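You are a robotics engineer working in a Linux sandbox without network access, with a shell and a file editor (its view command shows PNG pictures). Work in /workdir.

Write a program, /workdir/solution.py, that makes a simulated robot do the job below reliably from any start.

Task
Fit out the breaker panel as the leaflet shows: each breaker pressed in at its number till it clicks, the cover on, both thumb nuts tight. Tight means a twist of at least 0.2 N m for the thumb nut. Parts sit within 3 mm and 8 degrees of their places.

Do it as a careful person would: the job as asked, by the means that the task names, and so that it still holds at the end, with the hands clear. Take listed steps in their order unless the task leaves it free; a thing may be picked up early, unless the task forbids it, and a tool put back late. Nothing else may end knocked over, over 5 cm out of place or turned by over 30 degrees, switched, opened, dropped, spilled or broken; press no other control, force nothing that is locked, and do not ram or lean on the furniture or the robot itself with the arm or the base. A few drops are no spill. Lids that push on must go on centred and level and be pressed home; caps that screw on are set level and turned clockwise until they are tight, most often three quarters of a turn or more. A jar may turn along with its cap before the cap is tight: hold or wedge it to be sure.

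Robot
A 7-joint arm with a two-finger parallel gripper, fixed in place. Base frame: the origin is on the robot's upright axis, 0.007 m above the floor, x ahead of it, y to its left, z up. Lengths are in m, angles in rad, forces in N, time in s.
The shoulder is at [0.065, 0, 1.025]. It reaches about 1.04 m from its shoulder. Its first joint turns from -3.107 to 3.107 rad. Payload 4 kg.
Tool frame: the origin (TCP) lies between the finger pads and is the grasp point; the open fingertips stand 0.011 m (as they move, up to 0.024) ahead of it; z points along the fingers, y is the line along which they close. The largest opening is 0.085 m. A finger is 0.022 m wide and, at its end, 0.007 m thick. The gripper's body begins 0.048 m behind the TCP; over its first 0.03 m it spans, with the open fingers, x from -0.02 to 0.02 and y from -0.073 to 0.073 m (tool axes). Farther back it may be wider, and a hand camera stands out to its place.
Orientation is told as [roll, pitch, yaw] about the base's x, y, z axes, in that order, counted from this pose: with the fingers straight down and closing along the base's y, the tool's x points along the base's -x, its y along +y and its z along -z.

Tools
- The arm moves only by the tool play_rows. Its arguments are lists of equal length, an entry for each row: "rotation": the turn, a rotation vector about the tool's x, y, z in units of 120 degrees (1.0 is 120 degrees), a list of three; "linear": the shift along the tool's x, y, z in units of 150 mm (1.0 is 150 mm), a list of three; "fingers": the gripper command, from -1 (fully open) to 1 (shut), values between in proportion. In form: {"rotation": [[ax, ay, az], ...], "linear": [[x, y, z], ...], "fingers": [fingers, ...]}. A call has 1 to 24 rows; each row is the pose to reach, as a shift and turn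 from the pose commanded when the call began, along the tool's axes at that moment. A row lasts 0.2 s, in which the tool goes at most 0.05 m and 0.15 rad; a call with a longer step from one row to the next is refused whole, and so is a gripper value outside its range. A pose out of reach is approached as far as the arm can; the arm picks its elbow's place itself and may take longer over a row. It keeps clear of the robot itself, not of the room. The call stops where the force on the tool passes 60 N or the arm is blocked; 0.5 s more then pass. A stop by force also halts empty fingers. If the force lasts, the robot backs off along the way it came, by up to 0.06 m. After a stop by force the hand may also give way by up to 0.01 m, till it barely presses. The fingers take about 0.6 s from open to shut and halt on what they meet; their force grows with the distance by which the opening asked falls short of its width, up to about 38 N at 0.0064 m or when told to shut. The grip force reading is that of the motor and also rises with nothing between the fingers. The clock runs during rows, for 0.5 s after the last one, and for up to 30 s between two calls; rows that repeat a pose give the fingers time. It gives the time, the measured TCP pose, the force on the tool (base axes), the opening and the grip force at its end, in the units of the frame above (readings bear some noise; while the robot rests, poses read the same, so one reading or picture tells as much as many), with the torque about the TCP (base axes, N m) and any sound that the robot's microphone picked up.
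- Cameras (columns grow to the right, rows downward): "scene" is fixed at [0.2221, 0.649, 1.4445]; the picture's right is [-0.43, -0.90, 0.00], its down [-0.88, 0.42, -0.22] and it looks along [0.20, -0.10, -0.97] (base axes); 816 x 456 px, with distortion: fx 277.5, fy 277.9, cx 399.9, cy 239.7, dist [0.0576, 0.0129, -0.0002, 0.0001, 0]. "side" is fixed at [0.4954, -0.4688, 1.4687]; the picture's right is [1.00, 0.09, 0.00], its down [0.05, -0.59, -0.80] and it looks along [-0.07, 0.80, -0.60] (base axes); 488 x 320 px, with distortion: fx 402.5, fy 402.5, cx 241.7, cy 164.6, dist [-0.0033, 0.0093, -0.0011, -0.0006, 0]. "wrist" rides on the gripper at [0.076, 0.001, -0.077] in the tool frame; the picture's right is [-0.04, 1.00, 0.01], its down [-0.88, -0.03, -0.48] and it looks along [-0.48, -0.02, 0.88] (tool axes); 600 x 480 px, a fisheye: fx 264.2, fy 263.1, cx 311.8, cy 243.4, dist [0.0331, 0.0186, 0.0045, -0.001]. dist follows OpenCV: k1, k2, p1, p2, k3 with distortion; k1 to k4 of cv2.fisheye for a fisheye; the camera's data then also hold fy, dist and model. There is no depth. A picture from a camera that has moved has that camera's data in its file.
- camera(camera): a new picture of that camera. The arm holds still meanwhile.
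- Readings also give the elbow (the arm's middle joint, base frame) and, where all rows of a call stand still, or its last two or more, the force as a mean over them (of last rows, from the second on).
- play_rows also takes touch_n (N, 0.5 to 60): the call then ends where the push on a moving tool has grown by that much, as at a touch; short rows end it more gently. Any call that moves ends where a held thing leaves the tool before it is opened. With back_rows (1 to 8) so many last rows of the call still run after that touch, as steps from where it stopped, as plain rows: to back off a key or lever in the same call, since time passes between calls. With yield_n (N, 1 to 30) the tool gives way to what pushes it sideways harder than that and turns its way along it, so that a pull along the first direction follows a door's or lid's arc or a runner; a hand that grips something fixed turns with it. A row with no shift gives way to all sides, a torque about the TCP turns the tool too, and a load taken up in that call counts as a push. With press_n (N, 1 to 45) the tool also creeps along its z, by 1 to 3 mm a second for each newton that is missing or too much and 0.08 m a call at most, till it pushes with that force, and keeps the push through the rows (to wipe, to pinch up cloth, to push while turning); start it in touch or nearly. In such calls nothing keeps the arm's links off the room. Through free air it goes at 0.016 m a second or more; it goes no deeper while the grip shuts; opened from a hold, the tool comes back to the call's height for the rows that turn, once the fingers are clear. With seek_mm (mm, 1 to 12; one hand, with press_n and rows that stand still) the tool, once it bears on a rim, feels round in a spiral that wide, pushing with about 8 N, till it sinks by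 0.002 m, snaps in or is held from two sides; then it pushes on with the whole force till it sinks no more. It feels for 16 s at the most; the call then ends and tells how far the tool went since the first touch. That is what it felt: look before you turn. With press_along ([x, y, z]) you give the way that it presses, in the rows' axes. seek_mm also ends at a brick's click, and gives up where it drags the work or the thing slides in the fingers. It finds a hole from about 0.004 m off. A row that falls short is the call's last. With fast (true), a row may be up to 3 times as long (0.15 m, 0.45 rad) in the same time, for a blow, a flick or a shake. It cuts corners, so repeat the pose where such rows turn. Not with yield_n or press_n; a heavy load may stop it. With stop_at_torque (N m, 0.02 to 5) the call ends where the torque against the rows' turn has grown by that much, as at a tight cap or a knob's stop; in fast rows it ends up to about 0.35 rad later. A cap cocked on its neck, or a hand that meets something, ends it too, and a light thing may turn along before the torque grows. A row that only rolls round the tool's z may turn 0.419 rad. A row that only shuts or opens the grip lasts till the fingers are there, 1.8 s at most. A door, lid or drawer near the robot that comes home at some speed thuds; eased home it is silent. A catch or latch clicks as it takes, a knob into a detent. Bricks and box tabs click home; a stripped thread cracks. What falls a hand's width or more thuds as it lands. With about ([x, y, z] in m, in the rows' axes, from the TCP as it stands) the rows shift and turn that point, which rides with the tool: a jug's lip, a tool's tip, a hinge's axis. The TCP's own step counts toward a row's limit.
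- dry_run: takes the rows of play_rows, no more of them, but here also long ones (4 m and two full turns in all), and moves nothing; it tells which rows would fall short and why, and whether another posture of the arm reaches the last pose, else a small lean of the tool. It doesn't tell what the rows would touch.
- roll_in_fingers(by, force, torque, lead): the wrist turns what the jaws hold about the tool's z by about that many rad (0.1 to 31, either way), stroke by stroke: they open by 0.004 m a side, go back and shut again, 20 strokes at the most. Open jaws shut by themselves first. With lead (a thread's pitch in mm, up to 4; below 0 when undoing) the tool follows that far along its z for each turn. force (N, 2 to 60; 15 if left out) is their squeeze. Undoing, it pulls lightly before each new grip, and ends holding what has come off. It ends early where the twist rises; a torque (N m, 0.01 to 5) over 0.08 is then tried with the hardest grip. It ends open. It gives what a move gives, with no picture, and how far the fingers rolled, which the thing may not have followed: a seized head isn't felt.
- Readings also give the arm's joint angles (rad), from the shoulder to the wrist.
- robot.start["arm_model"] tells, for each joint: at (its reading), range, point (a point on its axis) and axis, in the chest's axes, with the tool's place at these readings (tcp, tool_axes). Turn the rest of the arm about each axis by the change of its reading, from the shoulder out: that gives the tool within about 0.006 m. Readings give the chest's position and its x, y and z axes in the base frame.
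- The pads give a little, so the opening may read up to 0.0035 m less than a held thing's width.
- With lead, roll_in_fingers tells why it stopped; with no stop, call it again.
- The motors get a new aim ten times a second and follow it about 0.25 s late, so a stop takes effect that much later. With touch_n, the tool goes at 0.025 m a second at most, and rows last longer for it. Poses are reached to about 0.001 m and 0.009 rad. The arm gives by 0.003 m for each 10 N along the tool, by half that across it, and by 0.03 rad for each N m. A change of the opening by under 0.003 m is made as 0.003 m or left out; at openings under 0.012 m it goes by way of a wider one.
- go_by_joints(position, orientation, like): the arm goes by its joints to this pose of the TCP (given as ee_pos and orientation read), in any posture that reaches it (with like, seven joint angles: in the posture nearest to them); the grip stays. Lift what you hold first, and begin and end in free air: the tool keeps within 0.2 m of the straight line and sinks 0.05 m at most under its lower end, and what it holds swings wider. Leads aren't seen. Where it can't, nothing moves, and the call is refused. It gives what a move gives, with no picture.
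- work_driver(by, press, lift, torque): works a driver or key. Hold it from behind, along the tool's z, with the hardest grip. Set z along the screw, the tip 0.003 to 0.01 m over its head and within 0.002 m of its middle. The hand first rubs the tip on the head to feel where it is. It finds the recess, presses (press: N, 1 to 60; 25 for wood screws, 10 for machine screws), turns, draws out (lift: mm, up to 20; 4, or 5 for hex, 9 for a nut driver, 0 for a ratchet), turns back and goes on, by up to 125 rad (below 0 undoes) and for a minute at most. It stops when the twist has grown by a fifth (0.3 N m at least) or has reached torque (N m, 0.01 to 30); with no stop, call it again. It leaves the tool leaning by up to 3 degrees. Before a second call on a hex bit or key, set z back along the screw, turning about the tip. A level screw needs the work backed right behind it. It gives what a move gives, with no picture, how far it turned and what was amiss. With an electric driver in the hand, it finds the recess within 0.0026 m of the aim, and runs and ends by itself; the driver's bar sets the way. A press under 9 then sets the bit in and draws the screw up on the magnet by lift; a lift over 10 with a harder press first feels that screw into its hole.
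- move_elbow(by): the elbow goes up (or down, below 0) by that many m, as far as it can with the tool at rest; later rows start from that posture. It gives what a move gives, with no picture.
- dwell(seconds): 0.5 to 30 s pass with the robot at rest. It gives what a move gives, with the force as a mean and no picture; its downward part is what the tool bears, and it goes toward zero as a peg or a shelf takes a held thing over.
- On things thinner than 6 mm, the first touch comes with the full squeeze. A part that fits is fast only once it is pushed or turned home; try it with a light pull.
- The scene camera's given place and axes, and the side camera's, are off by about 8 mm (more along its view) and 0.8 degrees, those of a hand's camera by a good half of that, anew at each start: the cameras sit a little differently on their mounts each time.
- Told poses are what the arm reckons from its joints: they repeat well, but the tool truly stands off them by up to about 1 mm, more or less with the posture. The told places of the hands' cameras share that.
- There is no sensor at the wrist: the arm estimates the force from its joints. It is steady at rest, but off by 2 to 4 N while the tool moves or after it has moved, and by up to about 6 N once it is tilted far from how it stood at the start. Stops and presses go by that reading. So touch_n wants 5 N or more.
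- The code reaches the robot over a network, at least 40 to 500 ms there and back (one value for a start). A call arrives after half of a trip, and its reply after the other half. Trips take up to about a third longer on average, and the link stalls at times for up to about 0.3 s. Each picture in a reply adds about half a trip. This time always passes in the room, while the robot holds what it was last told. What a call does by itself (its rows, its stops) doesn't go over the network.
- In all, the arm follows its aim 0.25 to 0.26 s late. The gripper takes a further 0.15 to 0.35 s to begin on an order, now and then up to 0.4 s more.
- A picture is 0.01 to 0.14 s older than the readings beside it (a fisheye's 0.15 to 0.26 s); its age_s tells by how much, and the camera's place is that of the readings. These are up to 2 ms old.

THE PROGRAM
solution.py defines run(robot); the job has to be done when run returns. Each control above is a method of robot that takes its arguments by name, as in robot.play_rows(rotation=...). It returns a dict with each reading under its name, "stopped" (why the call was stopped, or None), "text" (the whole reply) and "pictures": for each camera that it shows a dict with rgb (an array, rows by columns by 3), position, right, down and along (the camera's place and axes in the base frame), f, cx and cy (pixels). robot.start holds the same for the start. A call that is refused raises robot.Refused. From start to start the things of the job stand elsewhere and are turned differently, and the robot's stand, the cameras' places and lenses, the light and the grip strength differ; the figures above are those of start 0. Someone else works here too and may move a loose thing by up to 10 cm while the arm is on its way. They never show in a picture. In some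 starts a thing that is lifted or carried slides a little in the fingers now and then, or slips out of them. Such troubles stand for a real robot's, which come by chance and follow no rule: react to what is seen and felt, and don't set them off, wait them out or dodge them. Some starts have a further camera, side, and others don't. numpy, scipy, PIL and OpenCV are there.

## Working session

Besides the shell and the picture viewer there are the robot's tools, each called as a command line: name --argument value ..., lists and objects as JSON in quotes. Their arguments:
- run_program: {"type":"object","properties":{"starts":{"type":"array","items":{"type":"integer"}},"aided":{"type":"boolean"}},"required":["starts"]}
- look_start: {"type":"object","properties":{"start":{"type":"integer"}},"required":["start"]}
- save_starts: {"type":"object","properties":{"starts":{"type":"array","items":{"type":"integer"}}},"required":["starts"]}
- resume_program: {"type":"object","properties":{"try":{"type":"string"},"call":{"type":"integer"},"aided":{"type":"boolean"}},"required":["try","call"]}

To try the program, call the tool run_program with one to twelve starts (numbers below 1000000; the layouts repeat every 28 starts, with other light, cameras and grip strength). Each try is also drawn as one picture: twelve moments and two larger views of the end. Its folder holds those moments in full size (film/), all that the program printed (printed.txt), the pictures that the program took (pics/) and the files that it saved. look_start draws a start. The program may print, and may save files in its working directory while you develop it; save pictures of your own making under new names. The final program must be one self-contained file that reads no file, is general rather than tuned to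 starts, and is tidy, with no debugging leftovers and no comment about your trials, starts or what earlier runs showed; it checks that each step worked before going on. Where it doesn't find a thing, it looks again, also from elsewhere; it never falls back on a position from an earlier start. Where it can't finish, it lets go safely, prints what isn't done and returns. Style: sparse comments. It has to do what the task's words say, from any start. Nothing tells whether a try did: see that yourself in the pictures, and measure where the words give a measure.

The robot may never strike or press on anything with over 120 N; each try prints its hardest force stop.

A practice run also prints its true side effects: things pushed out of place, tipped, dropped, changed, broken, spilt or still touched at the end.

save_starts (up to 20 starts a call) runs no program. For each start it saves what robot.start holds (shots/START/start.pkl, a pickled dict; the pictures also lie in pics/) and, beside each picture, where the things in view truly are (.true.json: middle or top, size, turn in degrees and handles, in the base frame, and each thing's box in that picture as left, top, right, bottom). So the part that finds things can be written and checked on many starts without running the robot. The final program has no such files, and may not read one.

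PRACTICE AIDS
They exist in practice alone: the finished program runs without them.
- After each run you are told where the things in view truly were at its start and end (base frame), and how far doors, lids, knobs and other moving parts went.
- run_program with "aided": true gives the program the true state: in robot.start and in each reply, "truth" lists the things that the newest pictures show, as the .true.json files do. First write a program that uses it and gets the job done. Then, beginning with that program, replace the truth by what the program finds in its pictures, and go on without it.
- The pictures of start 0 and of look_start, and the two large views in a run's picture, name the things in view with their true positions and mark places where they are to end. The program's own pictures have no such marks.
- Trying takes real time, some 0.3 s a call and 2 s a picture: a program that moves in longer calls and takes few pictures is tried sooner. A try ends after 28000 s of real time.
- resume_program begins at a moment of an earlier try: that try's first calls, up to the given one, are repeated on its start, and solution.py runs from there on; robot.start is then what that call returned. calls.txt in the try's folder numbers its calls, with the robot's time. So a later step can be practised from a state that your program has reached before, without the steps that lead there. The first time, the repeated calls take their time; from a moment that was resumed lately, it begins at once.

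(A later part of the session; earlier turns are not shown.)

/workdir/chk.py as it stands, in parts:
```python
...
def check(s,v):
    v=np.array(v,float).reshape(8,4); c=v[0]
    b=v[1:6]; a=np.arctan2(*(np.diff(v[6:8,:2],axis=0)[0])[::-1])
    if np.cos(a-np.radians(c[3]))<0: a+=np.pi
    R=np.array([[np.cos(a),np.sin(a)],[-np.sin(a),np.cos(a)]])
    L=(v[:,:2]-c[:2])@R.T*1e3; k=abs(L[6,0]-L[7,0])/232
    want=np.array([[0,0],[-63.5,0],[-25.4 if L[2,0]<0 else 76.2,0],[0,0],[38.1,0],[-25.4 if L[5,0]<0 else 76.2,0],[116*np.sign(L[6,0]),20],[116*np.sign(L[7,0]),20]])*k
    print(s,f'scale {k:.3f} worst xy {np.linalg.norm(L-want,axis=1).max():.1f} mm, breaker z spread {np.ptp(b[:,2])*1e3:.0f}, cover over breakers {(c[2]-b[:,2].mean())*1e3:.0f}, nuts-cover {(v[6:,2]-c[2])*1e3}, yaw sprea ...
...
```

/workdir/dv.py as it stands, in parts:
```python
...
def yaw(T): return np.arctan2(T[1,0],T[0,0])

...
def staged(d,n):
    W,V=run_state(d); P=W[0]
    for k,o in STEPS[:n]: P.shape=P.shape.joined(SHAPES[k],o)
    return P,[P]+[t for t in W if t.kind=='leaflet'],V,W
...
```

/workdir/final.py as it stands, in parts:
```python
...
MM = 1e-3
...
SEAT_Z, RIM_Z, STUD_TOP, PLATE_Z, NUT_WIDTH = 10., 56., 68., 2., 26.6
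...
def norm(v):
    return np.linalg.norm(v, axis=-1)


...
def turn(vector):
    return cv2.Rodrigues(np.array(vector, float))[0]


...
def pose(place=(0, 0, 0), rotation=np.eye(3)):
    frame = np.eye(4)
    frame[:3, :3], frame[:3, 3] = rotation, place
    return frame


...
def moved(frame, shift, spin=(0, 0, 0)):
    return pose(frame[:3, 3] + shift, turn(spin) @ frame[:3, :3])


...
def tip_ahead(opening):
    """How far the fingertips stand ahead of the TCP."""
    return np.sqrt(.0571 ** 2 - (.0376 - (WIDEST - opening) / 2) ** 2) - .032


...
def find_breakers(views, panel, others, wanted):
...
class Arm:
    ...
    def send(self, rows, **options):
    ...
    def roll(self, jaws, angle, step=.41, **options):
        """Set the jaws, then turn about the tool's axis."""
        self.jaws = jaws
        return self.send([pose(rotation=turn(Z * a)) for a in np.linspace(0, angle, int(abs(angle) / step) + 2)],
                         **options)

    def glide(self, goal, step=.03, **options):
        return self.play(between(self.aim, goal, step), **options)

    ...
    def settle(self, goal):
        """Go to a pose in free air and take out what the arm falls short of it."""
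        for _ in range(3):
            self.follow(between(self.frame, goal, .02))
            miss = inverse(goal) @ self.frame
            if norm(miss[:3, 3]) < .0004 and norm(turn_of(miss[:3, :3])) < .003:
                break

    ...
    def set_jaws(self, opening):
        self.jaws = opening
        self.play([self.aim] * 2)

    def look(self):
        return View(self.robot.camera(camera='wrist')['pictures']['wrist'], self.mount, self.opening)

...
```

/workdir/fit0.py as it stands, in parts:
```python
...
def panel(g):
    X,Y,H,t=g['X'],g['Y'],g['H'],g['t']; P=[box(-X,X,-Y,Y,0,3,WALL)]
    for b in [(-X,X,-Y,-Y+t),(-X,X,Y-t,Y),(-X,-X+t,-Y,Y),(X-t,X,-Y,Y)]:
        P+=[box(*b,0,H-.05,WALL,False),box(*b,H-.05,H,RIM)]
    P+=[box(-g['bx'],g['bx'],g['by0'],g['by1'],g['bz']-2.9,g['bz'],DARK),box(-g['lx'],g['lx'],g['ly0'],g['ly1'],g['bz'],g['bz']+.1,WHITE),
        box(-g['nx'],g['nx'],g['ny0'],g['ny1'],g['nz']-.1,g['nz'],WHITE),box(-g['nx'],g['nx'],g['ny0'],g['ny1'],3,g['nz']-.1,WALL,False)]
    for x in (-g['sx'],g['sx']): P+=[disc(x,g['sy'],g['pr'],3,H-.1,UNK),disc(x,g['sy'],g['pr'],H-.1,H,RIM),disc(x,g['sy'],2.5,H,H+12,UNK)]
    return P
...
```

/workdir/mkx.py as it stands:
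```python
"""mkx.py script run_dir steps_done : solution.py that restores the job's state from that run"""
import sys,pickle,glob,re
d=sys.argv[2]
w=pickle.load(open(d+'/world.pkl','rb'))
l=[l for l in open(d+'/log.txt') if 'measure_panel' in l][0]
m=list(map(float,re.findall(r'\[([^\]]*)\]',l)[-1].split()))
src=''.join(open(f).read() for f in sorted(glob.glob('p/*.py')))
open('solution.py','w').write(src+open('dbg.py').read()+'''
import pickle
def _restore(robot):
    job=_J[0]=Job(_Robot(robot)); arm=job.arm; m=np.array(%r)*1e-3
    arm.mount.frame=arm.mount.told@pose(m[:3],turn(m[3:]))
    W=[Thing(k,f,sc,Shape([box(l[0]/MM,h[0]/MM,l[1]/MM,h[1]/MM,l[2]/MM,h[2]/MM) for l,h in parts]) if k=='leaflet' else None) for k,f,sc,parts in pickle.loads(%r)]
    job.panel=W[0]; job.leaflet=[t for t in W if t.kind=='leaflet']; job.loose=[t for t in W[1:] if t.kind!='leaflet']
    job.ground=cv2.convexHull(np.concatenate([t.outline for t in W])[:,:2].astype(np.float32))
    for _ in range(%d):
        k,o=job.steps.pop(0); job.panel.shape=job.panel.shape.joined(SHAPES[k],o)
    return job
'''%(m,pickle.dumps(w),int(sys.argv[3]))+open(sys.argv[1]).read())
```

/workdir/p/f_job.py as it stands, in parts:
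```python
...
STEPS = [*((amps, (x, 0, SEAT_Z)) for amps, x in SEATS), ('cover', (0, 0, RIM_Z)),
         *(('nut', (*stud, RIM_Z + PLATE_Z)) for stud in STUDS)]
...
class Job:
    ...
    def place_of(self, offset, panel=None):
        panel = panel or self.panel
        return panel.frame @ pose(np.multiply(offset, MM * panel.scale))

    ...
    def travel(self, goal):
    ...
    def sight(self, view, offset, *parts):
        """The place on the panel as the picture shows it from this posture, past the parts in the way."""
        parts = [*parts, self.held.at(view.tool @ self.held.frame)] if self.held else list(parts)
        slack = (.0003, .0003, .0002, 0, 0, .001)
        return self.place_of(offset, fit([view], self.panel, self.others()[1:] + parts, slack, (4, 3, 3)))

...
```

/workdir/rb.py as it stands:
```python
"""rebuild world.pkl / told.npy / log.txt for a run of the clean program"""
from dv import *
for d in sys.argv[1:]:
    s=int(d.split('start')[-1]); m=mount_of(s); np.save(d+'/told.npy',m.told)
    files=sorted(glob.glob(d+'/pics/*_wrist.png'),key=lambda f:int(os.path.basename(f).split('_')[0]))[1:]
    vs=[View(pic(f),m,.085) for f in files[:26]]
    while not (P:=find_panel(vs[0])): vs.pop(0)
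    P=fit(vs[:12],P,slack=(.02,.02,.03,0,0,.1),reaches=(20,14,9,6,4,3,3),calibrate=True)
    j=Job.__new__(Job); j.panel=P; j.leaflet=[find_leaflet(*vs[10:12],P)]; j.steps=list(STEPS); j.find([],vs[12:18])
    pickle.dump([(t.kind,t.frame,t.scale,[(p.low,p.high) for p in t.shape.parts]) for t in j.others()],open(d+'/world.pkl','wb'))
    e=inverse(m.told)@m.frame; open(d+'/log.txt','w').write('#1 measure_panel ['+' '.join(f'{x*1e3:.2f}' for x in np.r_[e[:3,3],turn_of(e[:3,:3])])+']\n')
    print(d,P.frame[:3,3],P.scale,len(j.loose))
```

run_program --starts '[98,99,100,101,102,103,104,105,106,107,108,109]'

```text
start 98: the program ran to its end; ended at 1078 s after 698 calls; force stops 0; side effects: none; picture: runs/034_start98/film.png
truly, at the start (base frame, m): panel cover middle [0.689, -0.343, 0.74], turned 158.0 degrees; forty amp breaker middle [0.643, 0.335, 0.755], turned 17.0 degrees; twenty amp breaker middle [0.527, 0.284, 0.743], turned -94.0 degrees; fifteen amp breaker middle [0.279, 0.436, 0.743], turned 26.0 degrees; thirty amp breaker middle [0.605, 0.439, 0.755], turned -96.0 degrees; twenty amp breaker middle [0.505, 0.408, 0.743], turned -63.0 degrees; thumb nut middle [0.344, -0.128, 0.738], turned 92.0 degrees; thumb nut middle [0.38, -0.231, 0.738], turned -164.0 degrees; leaflet middle [0.751, 0.072, 0.855], turned -70.0 degrees
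truly, at the end (base frame, m): panel cover middle [0.469, 0.045, 0.795], turned -85.0 degrees; forty amp breaker middle [0.463, 0.107, 0.775], turned -85.0 degrees; twenty amp breaker middle [0.467, 0.07, 0.775], turned -85.0 degrees; fifteen amp breaker middle [0.469, 0.045, 0.775], turned -85.0 degrees; thirty amp breaker middle [0.472, 0.008, 0.775], turned -85.0 degrees; twenty amp breaker middle [0.475, -0.03, 0.775], turned -85.0 degrees; thumb nut middle [0.478, 0.162, 0.795], turned -149.0 degrees; thumb nut middle [0.499, -0.068, 0.795], turned 165.0 degrees; leaflet middle [0.751, 0.072, 0.855], turned -70.0 degrees
Setback: the part slipped out of the fingers.
The panel is fitted out.

start 99: the program ran to its end; ended at 903 s after 626 calls; force stops 0; side effects: none; picture: runs/034_start99/film.png
truly, at the start (base frame, m): panel cover middle [0.744, 0.267, 0.746], turned -100.0 degrees; forty amp breaker middle [0.216, 0.606, 0.76], turned -80.0 degrees; twenty amp breaker middle [0.155, 0.362, 0.748], turned 18.0 degrees; fifteen amp breaker middle [0.094, 0.463, 0.748], turned 150.0 degrees; thirty amp breaker middle [0.094, 0.716, 0.76], turned 47.0 degrees; twenty amp breaker middle [0.0, 0.55, 0.748], turned 18.0 degrees; thumb nut middle [0.331, 0.26, 0.744], turned 98.0 degrees; thumb nut middle [0.51, 0.078, 0.744], turned -74.0 degrees; leaflet middle [0.494, 0.646, 0.873], turned -54.0 degrees
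truly, at the end (base frame, m): panel cover middle [0.35, 0.398, 0.798], turned -41.0 degrees; forty amp breaker middle [0.304, 0.437, 0.779], turned -41.0 degrees; twenty amp breaker middle [0.331, 0.413, 0.779], turned -41.0 degrees; fifteen amp breaker middle [0.349, 0.398, 0.779], turned -41.0 degrees; thirty amp breaker middle [0.376, 0.374, 0.779], turned -41.0 degrees; twenty amp breaker middle [0.403, 0.351, 0.779], turned -41.0 degrees; thumb nut middle [0.278, 0.484, 0.798], turned -30.0 degrees; thumb nut middle [0.444, 0.34, 0.798], turned -7.0 degrees; leaflet middle [0.494, 0.646, 0.873], turned -54.0 degrees
The panel is fitted out.

start 100: the program ran to its end; ended at 936 s after 606 calls; force stops 0; side effects: none; picture: runs/034_start100/film.png
truly, at the start (base frame, m): panel cover middle [0.545, -0.322, 0.751], turned 15.0 degrees; forty amp breaker middle [0.577, 0.328, 0.765], turned -11.0 degrees; twenty amp breaker middle [0.417, 0.266, 0.753], turned 131.0 degrees; fifteen amp breaker middle [0.459, 0.427, 0.774], turned -100.0 degrees; thirty amp breaker middle [0.471, 0.508, 0.765], turned 172.0 degrees; twenty amp breaker middle [0.339, 0.432, 0.753], turned -29.0 degrees; thumb nut middle [0.541, -0.16, 0.749], turned 107.0 degrees; thumb nut middle [0.424, -0.152, 0.749], turned -158.0 degrees; leaflet middle [0.792, 0.037, 0.871], turned -93.0 degrees
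truly, at the end (base frame, m): panel cover middle [0.499, 0.061, 0.804], turned -88.0 degrees; forty amp breaker middle [0.497, 0.121, 0.784], turned -88.0 degrees; twenty amp breaker middle [0.498, 0.085, 0.784], turned -88.0 degrees; fifteen amp breaker middle [0.499, 0.061, 0.784], turned -88.0 degrees; thirty amp breaker middle [0.501, 0.025, 0.784], turned -88.0 degrees; twenty amp breaker middle [0.502, -0.01, 0.784], turned -88.0 degrees; thumb nut middle [0.514, 0.172, 0.804], turned 11.0 degrees; thumb nut middle [0.522, -0.048, 0.804], turned -81.0 degrees; leaflet middle [0.792, 0.037, 0.871], turned -93.0 degrees
The panel is fitted out.

start 101: the program ran to its end; ended at 951 s after 674 calls; force stops 0; side effects: none; picture: runs/034_start101/film.png
truly, at the start (base frame, m): panel cover middle [0.672, 0.209, 0.755], turned 93.0 degrees; forty amp breaker middle [0.157, 0.594, 0.77], turned 39.0 degrees; twenty amp breaker middle [0.075, 0.432, 0.757], turned 84.0 degrees; fifteen amp breaker middle [0.015, 0.52, 0.78], turned -43.0 degrees; thirty amp breaker middle [0.132, 0.823, 0.77], turned -51.0 degrees; twenty amp breaker middle [-0.015, 0.721, 0.757], turned 24.0 degrees; thumb nut middle [0.375, 0.143, 0.753], turned 69.0 degrees; thumb nut middle [0.409, 0.053, 0.753], turned 26.0 degrees
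truly, at the end (base frame, m): panel cover middle [0.301, 0.402, 0.811], turned -43.0 degrees; forty amp breaker middle [0.254, 0.445, 0.79], turned -43.0 degrees; twenty amp breaker middle [0.282, 0.419, 0.79], turned -43.0 degrees; fifteen amp breaker middle [0.301, 0.401, 0.79], turned -43.0 degrees; thirty amp breaker middle [0.329, 0.375, 0.79], turned -43.0 degrees; twenty amp breaker middle [0.358, 0.349, 0.79], turned -43.0 degrees; thumb nut middle [0.228, 0.497, 0.811], turned 87.0 degrees; thumb nut middle [0.402, 0.335, 0.811], turned -122.0 degrees; leaflet middle [0.46, 0.684, 0.882], turned -58.0 degrees
Setback: the part slipped out of the fingers.
Setback: the part slipped out of the fingers.
The panel is fitted out.

start 102: the program ran to its end; ended at 1106 s after 682 calls; force stops 0; side effects: none; picture: runs/034_start102/film.png
truly, at the start (base frame, m): panel cover middle [0.561, 0.173, 0.747], turned 126.0 degrees; forty amp breaker middle [0.116, 0.734, 0.763], turned -97.0 degrees; twenty amp breaker middle [0.006, 0.605, 0.75], turned 154.0 degrees; fifteen amp breaker middle [0.036, 0.489, 0.75], turned 26.0 degrees; thirty amp breaker middle [0.213, 0.661, 0.763], turned -164.0 degrees; twenty amp breaker middle [-0.048, 0.726, 0.75], turned -90.0 degrees; thumb nut middle [0.267, 0.231, 0.745], turned -16.0 degrees; thumb nut middle [0.407, 0.074, 0.745], turned -162.0 degrees
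truly, at the end (base frame, m): panel cover middle [0.28, 0.455, 0.805], turned -48.0 degrees; forty amp breaker middle [0.237, 0.503, 0.783], turned -47.0 degrees; twenty amp breaker middle [0.263, 0.474, 0.783], turned -48.0 degrees; fifteen amp breaker middle [0.281, 0.455, 0.783], turned -48.0 degrees; thirty amp breaker middle [0.307, 0.426, 0.783], turned -47.0 degrees; twenty amp breaker middle [0.334, 0.398, 0.783], turned -47.0 degrees; thumb nut middle [0.214, 0.558, 0.805], turned 54.0 degrees; thumb nut middle [0.377, 0.381, 0.805], turned 106.0 degrees; leaflet middle [0.495, 0.702, 0.865], turned -37.0 degrees
Setback: the 40 A breaker is not where it was.
The panel is fitted out.

start 103: the program ran to its end; ended at 1239 s after 740 calls; force stops 0; side effects: none; picture: runs/034_start103/film.png
truly, at the start (base frame, m): panel cover middle [0.61, 0.238, 0.743], turned -36.0 degrees; forty amp breaker middle [0.144, 0.689, 0.758], turned -142.0 degrees; twenty amp breaker middle [0.024, 0.649, 0.746], turned -29.0 degrees; fifteen amp breaker middle [0.103, 0.533, 0.746], turned 37.0 degrees; thirty amp breaker middle [0.247, 0.733, 0.758], turned -31.0 degrees; twenty amp breaker middle [-0.011, 0.73, 0.746], turned 25.0 degrees; thumb nut middle [0.394, 0.284, 0.741], turned 86.0 degrees; thumb nut middle [0.396, 0.192, 0.741], turned -145.0 degrees
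truly, at the end (base frame, m): panel cover middle [0.323, 0.44, 0.799], turned -48.0 degrees; forty amp breaker middle [0.282, 0.487, 0.778], turned -49.0 degrees; twenty amp breaker middle [0.307, 0.459, 0.778], turned -49.0 degrees; fifteen amp breaker middle [0.323, 0.44, 0.778], turned -49.0 degrees; thirty amp breaker middle [0.348, 0.412, 0.778], turned -49.0 degrees; twenty amp breaker middle [0.373, 0.383, 0.778], turned -49.0 degrees; thumb nut middle [0.262, 0.54, 0.799], turned -93.0 degrees; thumb nut middle [0.414, 0.366, 0.799], turned 136.0 degrees; leaflet middle [0.565, 0.617, 0.877], turned -50.0 degrees
Setback: the fingers met something beside the 15 A breaker.
Setback: the part slipped out of the fingers.
The panel is fitted out.

start 104: the program ran to its end; ended at 1079 s after 748 calls; force stops 0; side effects: none; picture: runs/034_start104/film.png
truly, at the start (base frame, m): panel cover middle [0.264, -0.686, 0.757], turned 42.0 degrees; forty amp breaker middle [0.713, -0.271, 0.772], turned 161.0 degrees; twenty amp breaker middle [0.57, -0.165, 0.76], turned 19.0 degrees; fifteen amp breaker middle [0.78, -0.058, 0.76], turned -8.0 degrees; thirty amp breaker middle [0.89, -0.222, 0.772], turned 14.0 degrees; twenty amp breaker middle [0.713, -0.112, 0.76], turned 177.0 degrees; thumb nut middle [0.342, -0.454, 0.755], turned -29.0 degrees; thumb nut middle [0.116, -0.634, 0.755], turned 173.0 degrees
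truly, at the end (base frame, m): panel cover middle [0.496, -0.387, 0.813], turned -141.0 degrees; forty amp breaker middle [0.546, -0.346, 0.793], turned -141.0 degrees; twenty amp breaker middle [0.517, -0.37, 0.793], turned -141.0 degrees; fifteen amp breaker middle [0.497, -0.386, 0.793], turned -141.0 degrees; thirty amp breaker middle [0.467, -0.41, 0.793], turned -141.0 degrees; twenty amp breaker middle [0.438, -0.434, 0.793], turned -141.0 degrees; thumb nut middle [0.6, -0.328, 0.813], turned 143.0 degrees; thumb nut middle [0.419, -0.475, 0.813], turned 111.0 degrees
Setback: the 15 A breaker is not in the fingers as it should be.
The panel is fitted out.

start 105: the program ran to its end; ended at 1010 s after 695 calls; force stops 0; side effects: none; picture: runs/034_start105/film.png
truly, at the start (base frame, m): panel cover middle [0.519, -0.338, 0.758], turned -91.0 degrees; forty amp breaker middle [0.494, 0.455, 0.772], turned -24.0 degrees; twenty amp breaker middle [0.356, 0.284, 0.76], turned 131.0 degrees; fifteen amp breaker middle [0.508, 0.341, 0.782], turned -110.0 degrees; thirty amp breaker middle [0.458, 0.255, 0.772], turned -46.0 degrees; twenty amp breaker middle [0.366, 0.421, 0.76], turned 119.0 degrees; thumb nut middle [0.36, -0.205, 0.756], turned 139.0 degrees; thumb nut middle [0.274, -0.36, 0.756], turned 89.0 degrees; leaflet middle [0.688, 0.074, 0.883], turned -92.0 degrees
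truly, at the end (base frame, m): panel cover middle [0.47, 0.035, 0.812], turned -92.0 degrees; forty amp breaker middle [0.473, 0.095, 0.792], turned -93.0 degrees; twenty amp breaker middle [0.471, 0.059, 0.792], turned -92.0 degrees; fifteen amp breaker middle [0.47, 0.035, 0.792], turned -92.0 degrees; thirty amp breaker middle [0.469, -0.002, 0.792], turned -92.0 degrees; twenty amp breaker middle [0.468, -0.039, 0.792], turned -92.0 degrees; thumb nut middle [0.494, 0.146, 0.812], turned -84.0 degrees; thumb nut middle [0.485, -0.078, 0.812], turned 76.0 degrees; leaflet middle [0.688, 0.074, 0.883], turned -92.0 degrees
Setback: the fingers met something beside the 20 A breaker.
Setback: the part slipped out of the fingers.
Setback: the part slipped out of the fingers.
The panel is fitted out.

start 106: the program ran to its end; ended at 1536 s after 865 calls; force stops 0; side effects: none; picture: runs/034_start106/film.png
truly, at the start (base frame, m): panel cover middle [0.657, -0.214, 0.748], turned -7.0 degrees; forty amp breaker middle [0.633, 0.406, 0.763], turned -19.0 degrees; twenty amp breaker middle [0.488, 0.34, 0.75], turned 84.0 degrees; fifteen amp breaker middle [0.539, 0.431, 0.774], turned -110.0 degrees; thirty amp breaker middle [0.51, 0.626, 0.763], turned -48.0 degrees; twenty amp breaker middle [0.439, 0.49, 0.75], turned -131.0 degrees; thumb nut middle [0.423, -0.054, 0.746], turned -175.0 degrees; thumb nut middle [0.467, -0.172, 0.746], turned -169.0 degrees
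truly, at the end (base frame, m): panel cover middle [0.602, 0.142, 0.806], turned -93.0 degrees; forty amp breaker middle [0.607, 0.209, 0.785], turned -93.0 degrees; twenty amp breaker middle [0.599, 0.064, 0.785], turned -93.0 degrees; fifteen amp breaker middle [0.603, 0.143, 0.785], turned -93.0 degrees; thirty amp breaker middle [0.601, 0.103, 0.785], turned -93.0 degrees; twenty amp breaker middle [0.604, 0.17, 0.785], turned -93.0 degrees; thumb nut middle [0.63, 0.264, 0.806], turned -52.0 degrees; thumb nut middle [0.617, 0.02, 0.806], turned 39.0 degrees; leaflet middle [0.824, 0.122, 0.865], turned -100.0 degrees
Setback: the part slipped out of the fingers.
Setback: the part slipped out of the fingers.
Setback: the part slipped out of the fingers.
The panel is fitted out.

start 107: the program ran to its end; ended at 1195 s after 731 calls; force stops 0; side effects: none; picture: runs/034_start107/film.png
truly, at the start (base frame, m): panel cover middle [0.685, 0.167, 0.744], turned -51.0 degrees; forty amp breaker middle [0.292, 0.548, 0.76], turned -177.0 degrees; twenty amp breaker middle [0.148, 0.46, 0.747], turned 149.0 degrees; fifteen amp breaker middle [0.076, 0.651, 0.747], turned -160.0 degrees; thirty amp breaker middle [0.279, 0.746, 0.76], turned -43.0 degrees; twenty amp breaker middle [0.234, 0.652, 0.747], turned -66.0 degrees; thumb nut middle [0.443, 0.126, 0.742], turned 70.0 degrees; thumb nut middle [0.497, 0.02, 0.742], turned -4.0 degrees
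truly, at the end (base frame, m): panel cover middle [0.384, 0.35, 0.803], turned -48.0 degrees; forty amp breaker middle [0.339, 0.4, 0.781], turned -49.0 degrees; twenty amp breaker middle [0.366, 0.37, 0.781], turned -48.0 degrees; fifteen amp breaker middle [0.384, 0.35, 0.781], turned -49.0 degrees; thirty amp breaker middle [0.41, 0.319, 0.781], turned -49.0 degrees; twenty amp breaker middle [0.437, 0.289, 0.781], turned -49.0 degrees; thumb nut middle [0.318, 0.456, 0.803], turned 3.0 degrees; thumb nut middle [0.481, 0.271, 0.803], turned 76.0 degrees; leaflet middle [0.657, 0.538, 0.864], turned -48.0 degrees
The panel is fitted out.

start 108: the program ran to its end; ended at 1079 s after 659 calls; force stops 0; side effects: none; picture: runs/034_start108/film.png
truly, at the start (base frame, m): panel cover middle [0.507, 0.298, 0.756], turned 139.0 degrees; forty amp breaker middle [0.099, 0.659, 0.771], turned -27.0 degrees; twenty amp breaker middle [0.019, 0.501, 0.758], turned -53.0 degrees; fifteen amp breaker middle [-0.016, 0.584, 0.758], turned 163.0 degrees; thirty amp breaker middle [0.044, 0.794, 0.771], turned 157.0 degrees; twenty amp breaker middle [-0.133, 0.657, 0.758], turned -160.0 degrees; thumb nut middle [0.36, 0.169, 0.754], turned -6.0 degrees; thumb nut middle [0.401, 0.042, 0.754], turned 175.0 degrees; leaflet middle [0.36, 0.687, 0.883], turned -47.0 degrees
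truly, at the end (base frame, m): panel cover middle [0.243, 0.453, 0.811], turned -46.0 degrees; forty amp breaker middle [0.201, 0.498, 0.79], turned -46.0 degrees; twenty amp breaker middle [0.227, 0.471, 0.79], turned -46.0 degrees; fifteen amp breaker middle [0.244, 0.453, 0.79], turned -46.0 degrees; thirty amp breaker middle [0.27, 0.427, 0.79], turned -46.0 degrees; twenty amp breaker middle [0.296, 0.4, 0.79], turned -46.0 degrees; thumb nut middle [0.178, 0.549, 0.811], turned -122.0 degrees; thumb nut middle [0.338, 0.385, 0.811], turned -102.0 degrees; leaflet middle [0.36, 0.687, 0.883], turned -47.0 degrees
The panel is fitted out.

start 109: the program ran to its end; ended at 1055 s after 660 calls; force stops 0; side effects: none; picture: runs/034_start109/film.png
truly, at the start (base frame, m): panel cover middle [0.723, -0.101, 0.754], turned -82.0 degrees; forty amp breaker middle [0.71, 0.413, 0.769], turned -145.0 degrees; twenty amp breaker middle [0.466, 0.369, 0.756], turned -17.0 degrees; fifteen amp breaker middle [0.467, 0.469, 0.779], turned -56.0 degrees; thirty amp breaker middle [0.62, 0.653, 0.769], turned 174.0 degrees; twenty amp breaker middle [0.579, 0.505, 0.756], turned 112.0 degrees; thumb nut middle [0.565, -0.132, 0.752], turned -101.0 degrees; thumb nut middle [0.514, -0.166, 0.752], turned 89.0 degrees
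truly, at the end (base frame, m): panel cover middle [0.615, 0.218, 0.809], turned -85.0 degrees; forty amp breaker middle [0.609, 0.281, 0.789], turned -85.0 degrees; twenty amp breaker middle [0.612, 0.243, 0.789], turned -85.0 degrees; fifteen amp breaker middle [0.614, 0.218, 0.789], turned -85.0 degrees; thirty amp breaker middle [0.618, 0.18, 0.789], turned -85.0 degrees; twenty amp breaker middle [0.621, 0.142, 0.789], turned -85.0 degrees; thumb nut middle [0.625, 0.335, 0.809], turned 117.0 degrees; thumb nut middle [0.644, 0.103, 0.809], turned 121.0 degrees; leaflet middle [0.919, 0.209, 0.886], turned -87.0 degrees
The panel is fitted out.
```

```bash
cd /workdir && cat > chk2.py <<'EOF'
from chk import check
D={
98:[.469,.045,.795,-85,.463,.107,.775,-85,.467,.07,.775,-85,.469,.045,.775,-85,.472,.008,.775,-85,.475,-.03,.775,-85,.478,.162,.795,0,.499,-.068,.795,0],
99:[.35,.398,.798,-41,.304,.437,.779,-41,.331,.413,.779,-41,.349,.398,.779,-41,.376,.374,.779,-41,.403,.351,.779,-41,.278,.484,.798,0,.444,.34,.798,0],
100:[.499,.061,.804,-88,.497,.121,.784,-88,.498,.085,.784,-88,.499,.061,.784,-88,.501,.025,.784,-88,.502,-.01,.784,-88,.514,.172,.804,0,.522,-.048,.804,0],
101:[.301,.402,.811,-43,.254,.445,.79,-43,.282,.419,.79,-43,.301,.401,.79,-43,.329,.375,.79,-43,.358,.349,.79,-43,.228,.497,.811,0,.402,.335,.811,0],
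102:[.28,.455,.805,-48,.237,.503,.783,-47,.263,.474,.783,-48,.281,.455,.783,-48,.307,.426,.783,-47,.334,.398,.783,-47,.214,.558,.805,0,.377,.381,.805,0],
103:[.323,.44,.799,-48,.282,.487,.778,-49,.307,.459,.778,-49,.323,.44,.778,-49,.348,.412,.778,-49,.373,.383,.778,-49,.262,.54,.799,0,.414,.366,.799,0],
104:[.496,-.387,.813,-141,.546,-.346,.793,-141,.517,-.37,.793,-141,.497,-.386,.793,-141,.467,-.41,.793,-141,.438,-.434,.793,-141,.6,-.328,.813,0,.419,-.475,.813,0],
105:[.47,.035,.812,-92,.473,.095,.792,-93,.471,.059,.792,-92,.47,.035,.792,-92,.469,-.002,.792,-92,.468,-.039,.792,-92,.494,.146,.812,0,.485,-.078,.812,0],
106:[.602,.142,.806,-93,.607,.209,.785,-93,.599,.064,.785,-93,.603,.143,.785,-93,.601,.103,.785,-93,.604,.17,.785,-93,.63,.264,.806,0,.617,.02,.806,0],
107:[.384,.35,.803,-48,.339,.4,.781,-49,.366,.37,.781,-48,.384,.35,.781,-49,.41,.319,.781,-49,.437,.289,.781,-49,.318,.456,.803,0,.481,.271,.803,0],
108:[.243,.453,.811,-46,.201,.498,.79,-46,.227,.471,.79,-46,.244,.453,.79,-46,.27,.427,.79,-46,.296,.4,.79,-46,.178,.549,.811,0,.338,.385,.811,0],
109:[.615,.218,.809,-85,.609,.281,.789,-85,.612,.243,.789,-85,.614,.218,.789,-85,.618,.18,.789,-85,.621,.142,.789,-85,.625,.335,.809,0,.644,.103,.809,0]}
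for s,v in D.items(): check(s,v)
EOF
python3 chk2.py; python3 - <<'EOF'
import cv2,glob,numpy as np,os
ims=[]
for s in range(98,110):
    fs=sorted(glob.glob(f'runs/034_start{s}/pics/*_wrist.png'),key=lambda f:int(os.path.basename(f).split('_')[0]))
    im=cv2.imread(fs[-1])[20:400,110:510].copy(); cv2.putText(im,str(s),(3,18),0,.6,(0,255,255),2); ims.append(im)
cv2.imwrite('end34.png',np.vstack([np.hstack(ims[k:k+4]) for k in range(0,12,4)]))
for s in (103,104,105):
    L=[l.split() for l in open(f'runs/034_start{s}/calls.txt')]
    print(s,' '.join(l[0] for l in L if l[-1]=='camera'))
EOF
```

```text
98 scale 0.996 worst xy 1.0 mm, breaker z spread 0, cover over breakers 20, nuts-cover [0. 0.], yaw spread 0
99 scale 0.947 worst xy 1.6 mm, breaker z spread 0, cover over breakers 19, nuts-cover [0. 0.], yaw spread 0
100 scale 0.949 worst xy 1.3 mm, breaker z spread 0, cover over breakers 20, nuts-cover [0. 0.], yaw spread 0
101 scale 1.025 worst xy 1.5 mm, breaker z spread 0, cover over breakers 21, nuts-cover [0. 0.], yaw spread 0
102 scale 1.037 worst xy 1.7 mm, breaker z spread 0, cover over breakers 22, nuts-cover [0. 0.], yaw spread 1
103 scale 0.996 worst xy 0.9 mm, breaker z spread 0, cover over breakers 21, nuts-cover [0. 0.], yaw spread 1
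104 scale 1.005 worst xy 1.9 mm, breaker z spread 0, cover over breakers 20, nuts-cover [0. 0.], yaw spread 0
105 scale 0.966 worst xy 1.4 mm, breaker z spread 0, cover over breakers 20, nuts-cover [0. 0.], yaw spread 1
106 scale 1.053 worst xy 2.5 mm, breaker z spread 0, cover over breakers 21, nuts-cover [0. 0.], yaw spread 0
107 scale 1.063 worst xy 1.0 mm, breaker z spread 0, cover over breakers 22, nuts-cover [0. 0.], yaw spread 1
108 scale 0.988 worst xy 1.8 mm, breaker z spread 0, cover over breakers 21, nuts-cover [0. 0.], yaw spread 0
109 scale 1.003 worst xy 1.0 mm, breaker z spread 0, cover over breakers 20, nuts-cover [0. 0.], yaw spread 0
103 5 8 11 14 17 20 23 26 29 32 35 38 41 44 47 50 53 56 59 62 65 73 80 86 95 102 108 116 123 130 136 151 158 165 169 181 188 192 200 207 212 218 234 242 255 258 261 264 267 270 278 285 297 300 303 306 309 312 320 327 331 342 349 354 360 376 381 388 392 401 408 412 423 430 435 441 457 462 469 473 481 487 492 498 513 517 524 529 531 536 539 543 548 554 637 641 648 652 737
104 3 6 9 12 15 18 21 24 27 30 33 36 39 42 45 48 51 54 59 66 70 79 86 90 101 108 113 119 132 139 146 150 162 169 173 184 191 196 202 215 220 241 244 247 250 253 256 261 268 272 281 288 294 302 309 316 322 334 342 347 353 361 368 375 381 394 399 406 410 422 429 433 441 448 453 459 468 477 490 497 504 511 513 518 521 525 532 538 646 653 658 662 745
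105 5 8 11 14 17 20 23 26 29 32 35 38 41 44 47 50 53 56 61 68 74 82 89 96 102 118 126 133 137 149 156 160 171 178 183 189 204 211 218 223 229 242 250 257 263 271 278 285 291 307 315 328 331 334 337 340 343 351 358 370 373 376 379 382 385 393 400 412 415 418 421 424 427 434 441 448 454 463 472 487 491 498 503 505 508 511 515 522 528 601 608 615 619 692
```

View /workdir/end34.png

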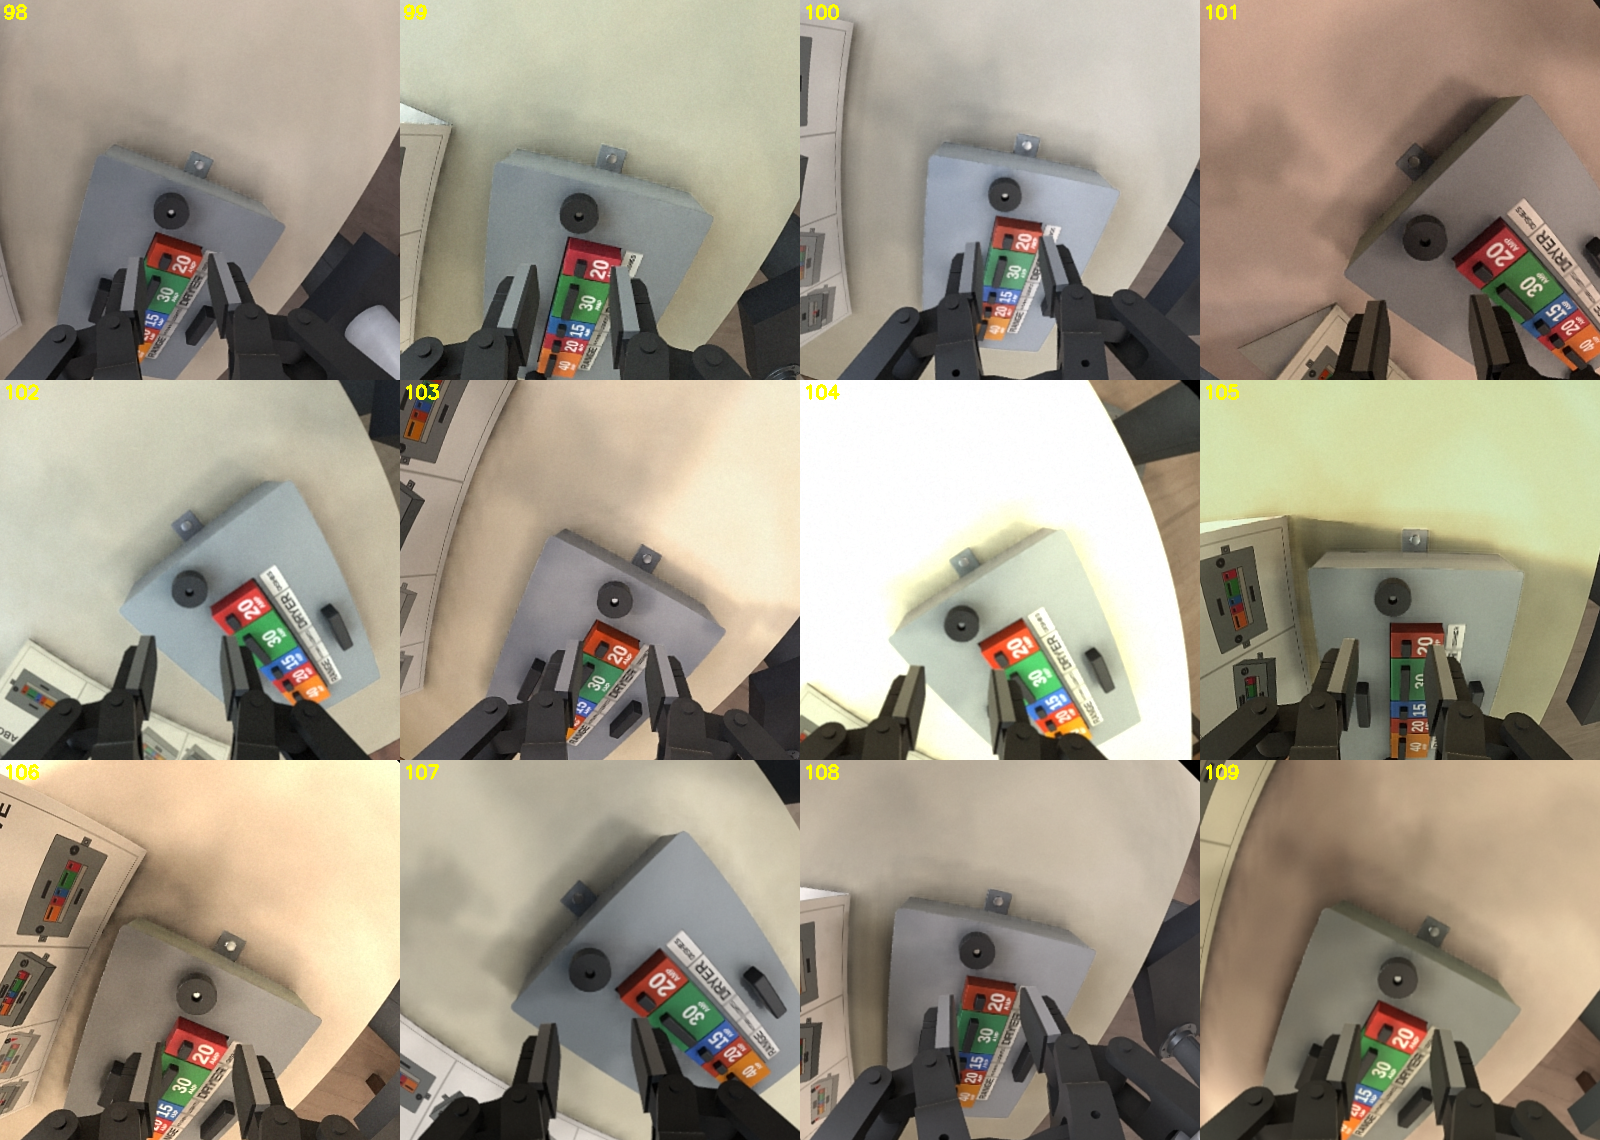

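save_starts --starts '[103,104,105,106]'

```text
shots/103: start.pkl, pics/000_scene.true.json, pics/000_wrist.true.json, pics/000_side.true.json
shots/104: start.pkl, pics/000_scene.true.json, pics/000_wrist.true.json, pics/000_side.true.json
shots/105: start.pkl, pics/000_scene.true.json, pics/000_wrist.true.json, pics/000_side.true.json
shots/106: start.pkl, pics/000_scene.true.json, pics/000_wrist.true.json, pics/000_side.true.json
```

```bash
cd /workdir && python3 rb.py runs/034_start103 runs/034_start104 runs/034_start105 >/dev/null; cat > t12.py <<'EOF'
from t5 import *
for d,n,a,b,c,amps in (('runs/034_start103',2,242,255,270,15),('runs/034_start104',2,220,241,256,15),('runs/034_start105',4,315,328,343,20)):
    P,O,V,W=staged(d,n)
    for vs in (V(a),V(b,c)):
        print(d,[(round(float(s),2),t.centre,round(np.degrees(yaw(t.frame[:,1:]))),t.frame[2,:3].round(1)) for s,t in find_breakers(vs,P,O,{amps})])
EOF
python3 t12.py
cat > x4.py <<'EOF'
def run(robot):
    job=_restore(robot); arm=job.arm; job.loose=[]
    for _,offset in STEPS[6:]:
        place=job.place_of(offset)
        across=np.diag([np.sign(offset[0]),-np.sign(offset[0]),-1])@turn(-Z*.7)
        width=NUT_WIDTH*MM*job.panel.scale; grip=pose(Z*(.0045+tip_ahead(width)),across)
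        job.travel(moved(place@grip,Z*.04)); arm.set_jaws(width+.008); arm.settle(place@grip)
        free=[]
        for _ in range(4): arm.roll(width+.008,.03); free.append(arm.twist)
        arm.set_jaws(0); held=[]
        for _ in range(5): arm.roll(0,.03); held.append(arm.twist)
        print('open',free,'gripped',held)
        arm.set_jaws(width+.008); arm.glide(moved(arm.aim,Z*.07))
EOF
python3 mkx.py x4.py runs/034_start105 8
```

```text
runs/034_start103 [(0.91, array([0.1035, 0.5333, 0.7446]), 127, array([1., 0., 0.]))]
runs/034_start103 [(0.9, array([0.0658, 0.4901, 0.7447]), 124, array([1., 0., 0.]))]
runs/034_start104 [(0.96, array([ 0.7802, -0.0593,  0.7579]), 82, array([1., 0., 0.]))]
runs/034_start104 [(0.82, array([ 0.8291, -0.0802,  0.757 ]), 75, array([1., 0., 0.]))]
runs/034_start105 [(0.89, array([0.3661, 0.421 , 0.7589]), -151, array([1., 0., 0.])), (0.45, array([0.2669, 0.5666, 0.7803]), -54, array([0., 0., 1.]))]
runs/034_start105 [(0.91, array([0.3941, 0.372 , 0.7583]), -159, array([1., 0., 0.]))]
```

resume_program --try "034_start105" --call 695

```text
start 105: the program ran to its end; ended at 1062 s after 41 calls; force stops 0; side effects: none; picture: runs/036_start105/film.png
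truly, at the start (base frame, m): panel cover middle [0.519, -0.338, 0.758], turned -91.0 degrees; forty amp breaker middle [0.494, 0.455, 0.772], turned -24.0 degrees; twenty amp breaker middle [0.356, 0.284, 0.76], turned 131.0 degrees; fifteen amp breaker middle [0.508, 0.341, 0.782], turned -110.0 degrees; thirty amp breaker middle [0.458, 0.255, 0.772], turned -46.0 degrees; twenty amp breaker middle [0.366, 0.421, 0.76], turned 119.0 degrees; thumb nut middle [0.36, -0.205, 0.756], turned 139.0 degrees; thumb nut middle [0.274, -0.36, 0.756], turned 89.0 degrees; leaflet middle [0.688, 0.074, 0.883], turned -92.0 degrees
truly, at the end (base frame, m): panel cover middle [0.47, 0.035, 0.812], turned -92.0 degrees; forty amp breaker middle [0.473, 0.095, 0.792], turned -93.0 degrees; twenty amp breaker middle [0.471, 0.059, 0.792], turned -92.0 degrees; fifteen amp breaker middle [0.47, 0.035, 0.792], turned -92.0 degrees; thirty amp breaker middle [0.469, -0.002, 0.792], turned -92.0 degrees; twenty amp breaker middle [0.468, -0.039, 0.792], turned -92.0 degrees; thumb nut middle [0.494, 0.146, 0.812], turned -88.0 degrees; thumb nut middle [0.485, -0.078, 0.812], turned 70.0 degrees; leaflet middle [0.688, 0.074, 0.883], turned -92.0 degrees
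open [-0.11, -0.13, -0.1, -0.09] gripped [0.64, 0.54, 0.41, 0.23, 0.05]
open [0.0, 0.05, 0.11, 0.1] gripped [0.19, 0.7, 0.41, 0.7, 0.84]
```

```bash
cd /workdir && cp final.py solution.py && md5sum solution.py runs/034_start109/solution.py
```

```text
43f584c83e5104e0a7e88d8fc959c2d4  solution.py
43f584c83e5104e0a7e88d8fc959c2d4  runs/034_start109/solution.py
```

```bash
cd /workdir && sed -i 's/arm.roll(width+.008,.03)/arm.roll(width+.008,-.015)/; s/for _ in range(5): arm.roll(0,.03)/for _ in range(24): arm.roll(0,-.015)/' x4.py && python3 mkx.py x4.py runs/034_start105 8
```

```text
(no output)
```

resume_program --try "034_start105" --call 695

```text
start 105: the program ran to its end; ended at 1102 s after 79 calls; force stops 0; side effects: none; picture: runs/037_start105/film.png
truly, at the start (base frame, m): panel cover middle [0.519, -0.338, 0.758], turned -91.0 degrees; forty amp breaker middle [0.494, 0.455, 0.772], turned -24.0 degrees; twenty amp breaker middle [0.356, 0.284, 0.76], turned 131.0 degrees; fifteen amp breaker middle [0.508, 0.341, 0.782], turned -110.0 degrees; thirty amp breaker middle [0.458, 0.255, 0.772], turned -46.0 degrees; twenty amp breaker middle [0.366, 0.421, 0.76], turned 119.0 degrees; thumb nut middle [0.36, -0.205, 0.756], turned 139.0 degrees; thumb nut middle [0.274, -0.36, 0.756], turned 89.0 degrees; leaflet middle [0.688, 0.074, 0.883], turned -92.0 degrees
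truly, at the end (base frame, m): panel cover middle [0.47, 0.035, 0.812], turned -92.0 degrees; forty amp breaker middle [0.473, 0.095, 0.792], turned -93.0 degrees; twenty amp breaker middle [0.471, 0.059, 0.792], turned -92.0 degrees; fifteen amp breaker middle [0.47, 0.035, 0.792], turned -92.0 degrees; thirty amp breaker middle [0.469, -0.002, 0.792], turned -92.0 degrees; twenty amp breaker middle [0.468, -0.039, 0.792], turned -92.0 degrees; thumb nut middle [0.494, 0.146, 0.812], turned -71.0 degrees; thumb nut middle [0.485, -0.078, 0.812], turned 100.0 degrees; leaflet middle [0.688, 0.074, 0.883], turned -92.0 degrees
open [0.0, -0.03, 0.04, 0.04] gripped [-0.43, 0.08, -0.07, -0.51, -0.22, -0.31, -0.39, -0.04, -0.04, -0.26, -0.27, -0.24, -0.43, 0.02, -0.48, -0.02, -0.27, 0.09, -0.31, -0.38, -0.31, -0.22, 0.21, 0.09]
open [0.09, 0.14, 0.11, 0.12] gripped [-0.41, -0.38, 0.03, -0.18, -0.03, 0.04, 0.0, 0.27, -0.25, 0.24, 0.5, 0.13, -0.26, -0.31, -0.23, 0.29, -0.17, 0.11, -0.17, 0.13, 0.28, -0.22, 0.08, 0.2]
```

```bash
cd /workdir && cp final.py solution.py && md5sum solution.py runs/034_start109/solution.py
```

```text
43f584c83e5104e0a7e88d8fc959c2d4  solution.py
43f584c83e5104e0a7e88d8fc959c2d4  runs/034_start109/solution.py
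```

```bash
cd /workdir && cat > x5.py <<'EOF'
def run(robot):
    job=_restore(robot); arm=job.arm; job.loose=[]
    def angle(place):
        t=robot.camera(camera='wrist')['truth']; t=t['things'] if isinstance(t,dict) else t
        return [x['yaw'] for x in t if 'nut' in x['name'] and norm(np.array(x['centre'][:2])-place[:2,3])<.02]
    for _,offset in STEPS[6:]:
        place=job.place_of(offset)
        across=np.diag([np.sign(offset[0]),-np.sign(offset[0]),-1])@turn(Z*.1)
        width=NUT_WIDTH*MM*job.panel.scale; grip=pose(Z*(.0045+tip_ahead(width)),across)
        job.travel(moved(place@grip,Z*.04)); place=job.sight(arm.look(),offset); arm.set_jaws(width+.008); arm.settle(place@grip)
        print('left at',angle(place))
        arm.set_jaws(0); arm.roll(0,-.8,.1)
        for k in range(17):
            T=[]
            for _ in range(8): arm.roll(0,.01); T.append(arm.twist)
            print(angle(place),'%.2f +- %.2f'%(np.mean(T),np.std(T)),end='; ')
        print()
        arm.set_jaws(width+.008); arm.glide(moved(arm.aim,Z*.07))
EOF
python3 mkx.py x5.py runs/034_start105 8
```

```text
(no output)
```

resume_program --try "034_start105" --call 695 --aided true

```text
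start 105: the program ran to its end; ended at 1330 s after 333 calls; force stops 0; side effects: none; picture: runs/038_start105/film.png
truly, at the start (base frame, m): panel cover middle [0.519, -0.338, 0.758], turned -91.0 degrees; forty amp breaker middle [0.494, 0.455, 0.772], turned -24.0 degrees; twenty amp breaker middle [0.356, 0.284, 0.76], turned 131.0 degrees; fifteen amp breaker middle [0.508, 0.341, 0.782], turned -110.0 degrees; thirty amp breaker middle [0.458, 0.255, 0.772], turned -46.0 degrees; twenty amp breaker middle [0.366, 0.421, 0.76], turned 119.0 degrees; thumb nut middle [0.36, -0.205, 0.756], turned 139.0 degrees; thumb nut middle [0.274, -0.36, 0.756], turned 89.0 degrees; leaflet middle [0.688, 0.074, 0.883], turned -92.0 degrees
truly, at the end (base frame, m): panel cover middle [0.47, 0.035, 0.812], turned -92.0 degrees; forty amp breaker middle [0.473, 0.095, 0.792], turned -93.0 degrees; twenty amp breaker middle [0.471, 0.059, 0.792], turned -92.0 degrees; fifteen amp breaker middle [0.47, 0.035, 0.792], turned -92.0 degrees; thirty amp breaker middle [0.469, -0.002, 0.792], turned -92.0 degrees; twenty amp breaker middle [0.468, -0.039, 0.792], turned -92.0 degrees; thumb nut middle [0.494, 0.146, 0.812], turned -110.0 degrees; thumb nut middle [0.485, -0.078, 0.812], turned 43.0 degrees; leaflet middle [0.688, 0.074, 0.883], turned -92.0 degrees
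left at [-84.0]
[-42.0] 0.06 +- 0.04; [-47.0] 0.07 +- 0.05; [-51.0] 0.10 +- 0.11; [-56.0] 0.17 +- 0.13; [-60.0] -0.04 +- 0.18; [-64.0] 0.27 +- 0.16; [-68.0] 0.21 +- 0.23; [-73.0] 0.01 +- 0.25; [-77.0] 0.22 +- 0.27; [-81.0] 0.19 +- 0.35; [-86.0] 0.15 +- 0.36; [-90.0] 0.33 +- 0.29; [-94.0] 0.11 +- 0.49; [-98.0] 0.46 +- 0.44; [-102.0] 0.49 +- 0.42; [-107.0] 0.84 +- 0.36; [-110.0] 0.30 +- 0.19; 
left at [76.0]
[117.0] 0.09 +- 0.03; [112.0] 0.04 +- 0.07; [107.0] 0.08 +- 0.09; [101.0] 0.09 +- 0.13; [96.0] 0.18 +- 0.13; [90.0] 0.33 +- 0.19; [85.0] 0.28 +- 0.15; [80.0] 0.23 +- 0.16; [75.0] 0.43 +- 0.26; [71.0] 0.19 +- 0.28; [67.0] 0.34 +- 0.19; [63.0] 0.44 +- 0.17; [58.0] 0.21 +- 0.15; [55.0] 0.51 +- 0.20; [50.0] 0.41 +- 0.22; [47.0] 0.44 +- 0.15; [43.0] 0.60 +- 0.20;
```

```bash
cd /workdir && cp final.py solution.py && md5sum solution.py runs/034_start109/solution.py
```

```text
43f584c83e5104e0a7e88d8fc959c2d4  solution.py
43f584c83e5104e0a7e88d8fc959c2d4  runs/034_start109/solution.py
```

```bash
cd /workdir && cat > x6.py <<'EOF'
def run(robot):
    job=_restore(robot); arm=job.arm; job.loose=[]
    def angle(place):
        t=robot.camera(camera='wrist')['truth']; t=t['things'] if isinstance(t,dict) else t
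        return [x['yaw'] for x in t if 'nut' in x['name'] and norm(np.array(x['centre'][:2])-place[:2,3])<.02]
    for n,(_,offset) in enumerate(STEPS[6:]):
        place=job.place_of(offset)
        across=np.diag([np.sign(offset[0]),-np.sign(offset[0]),-1])@turn(-Z*.7)
        width=NUT_WIDTH*MM*job.panel.scale; grip=pose(Z*(.0045+tip_ahead(width)),across)
        job.travel(moved(place@grip,Z*.04)); place=job.sight(arm.look(),offset); arm.set_jaws(width+.006); arm.settle(place@grip)
        print('left at',angle(place))
        if n==0:
            t=robot.camera(camera='wrist')['truth']; print([k for k in t] if isinstance(t,dict) else '', [x for x in (t['things'] if isinstance(t,dict) else t) if 'nut' in x['name']][:1])
        for k in range(10):
            arm.set_jaws(width+.006); arm.settle(place@grip); idle=arm.twist
            arm.roll(0,.35,.21); a=arm.twist; h=arm.heard
            S=[]
            for _ in range(3): arm.send([pose()]*3); S.append(arm.twist)
            D=[robot.dwell(seconds=1.) for _ in range(3)]
            print(angle(place),'idle',idle,'end',a,'still',S,'dwell',[d['ft_torque'][2] for d in D],'F',D[-1]['contact_force'],h)
            if n==0 and k==0: print(D[-1]['text'])
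        arm.set_jaws(width+.008); arm.glide(moved(arm.aim,Z*.07))
EOF
python3 mkx.py x6.py runs/034_start105 8
```

```text
(no output)
```

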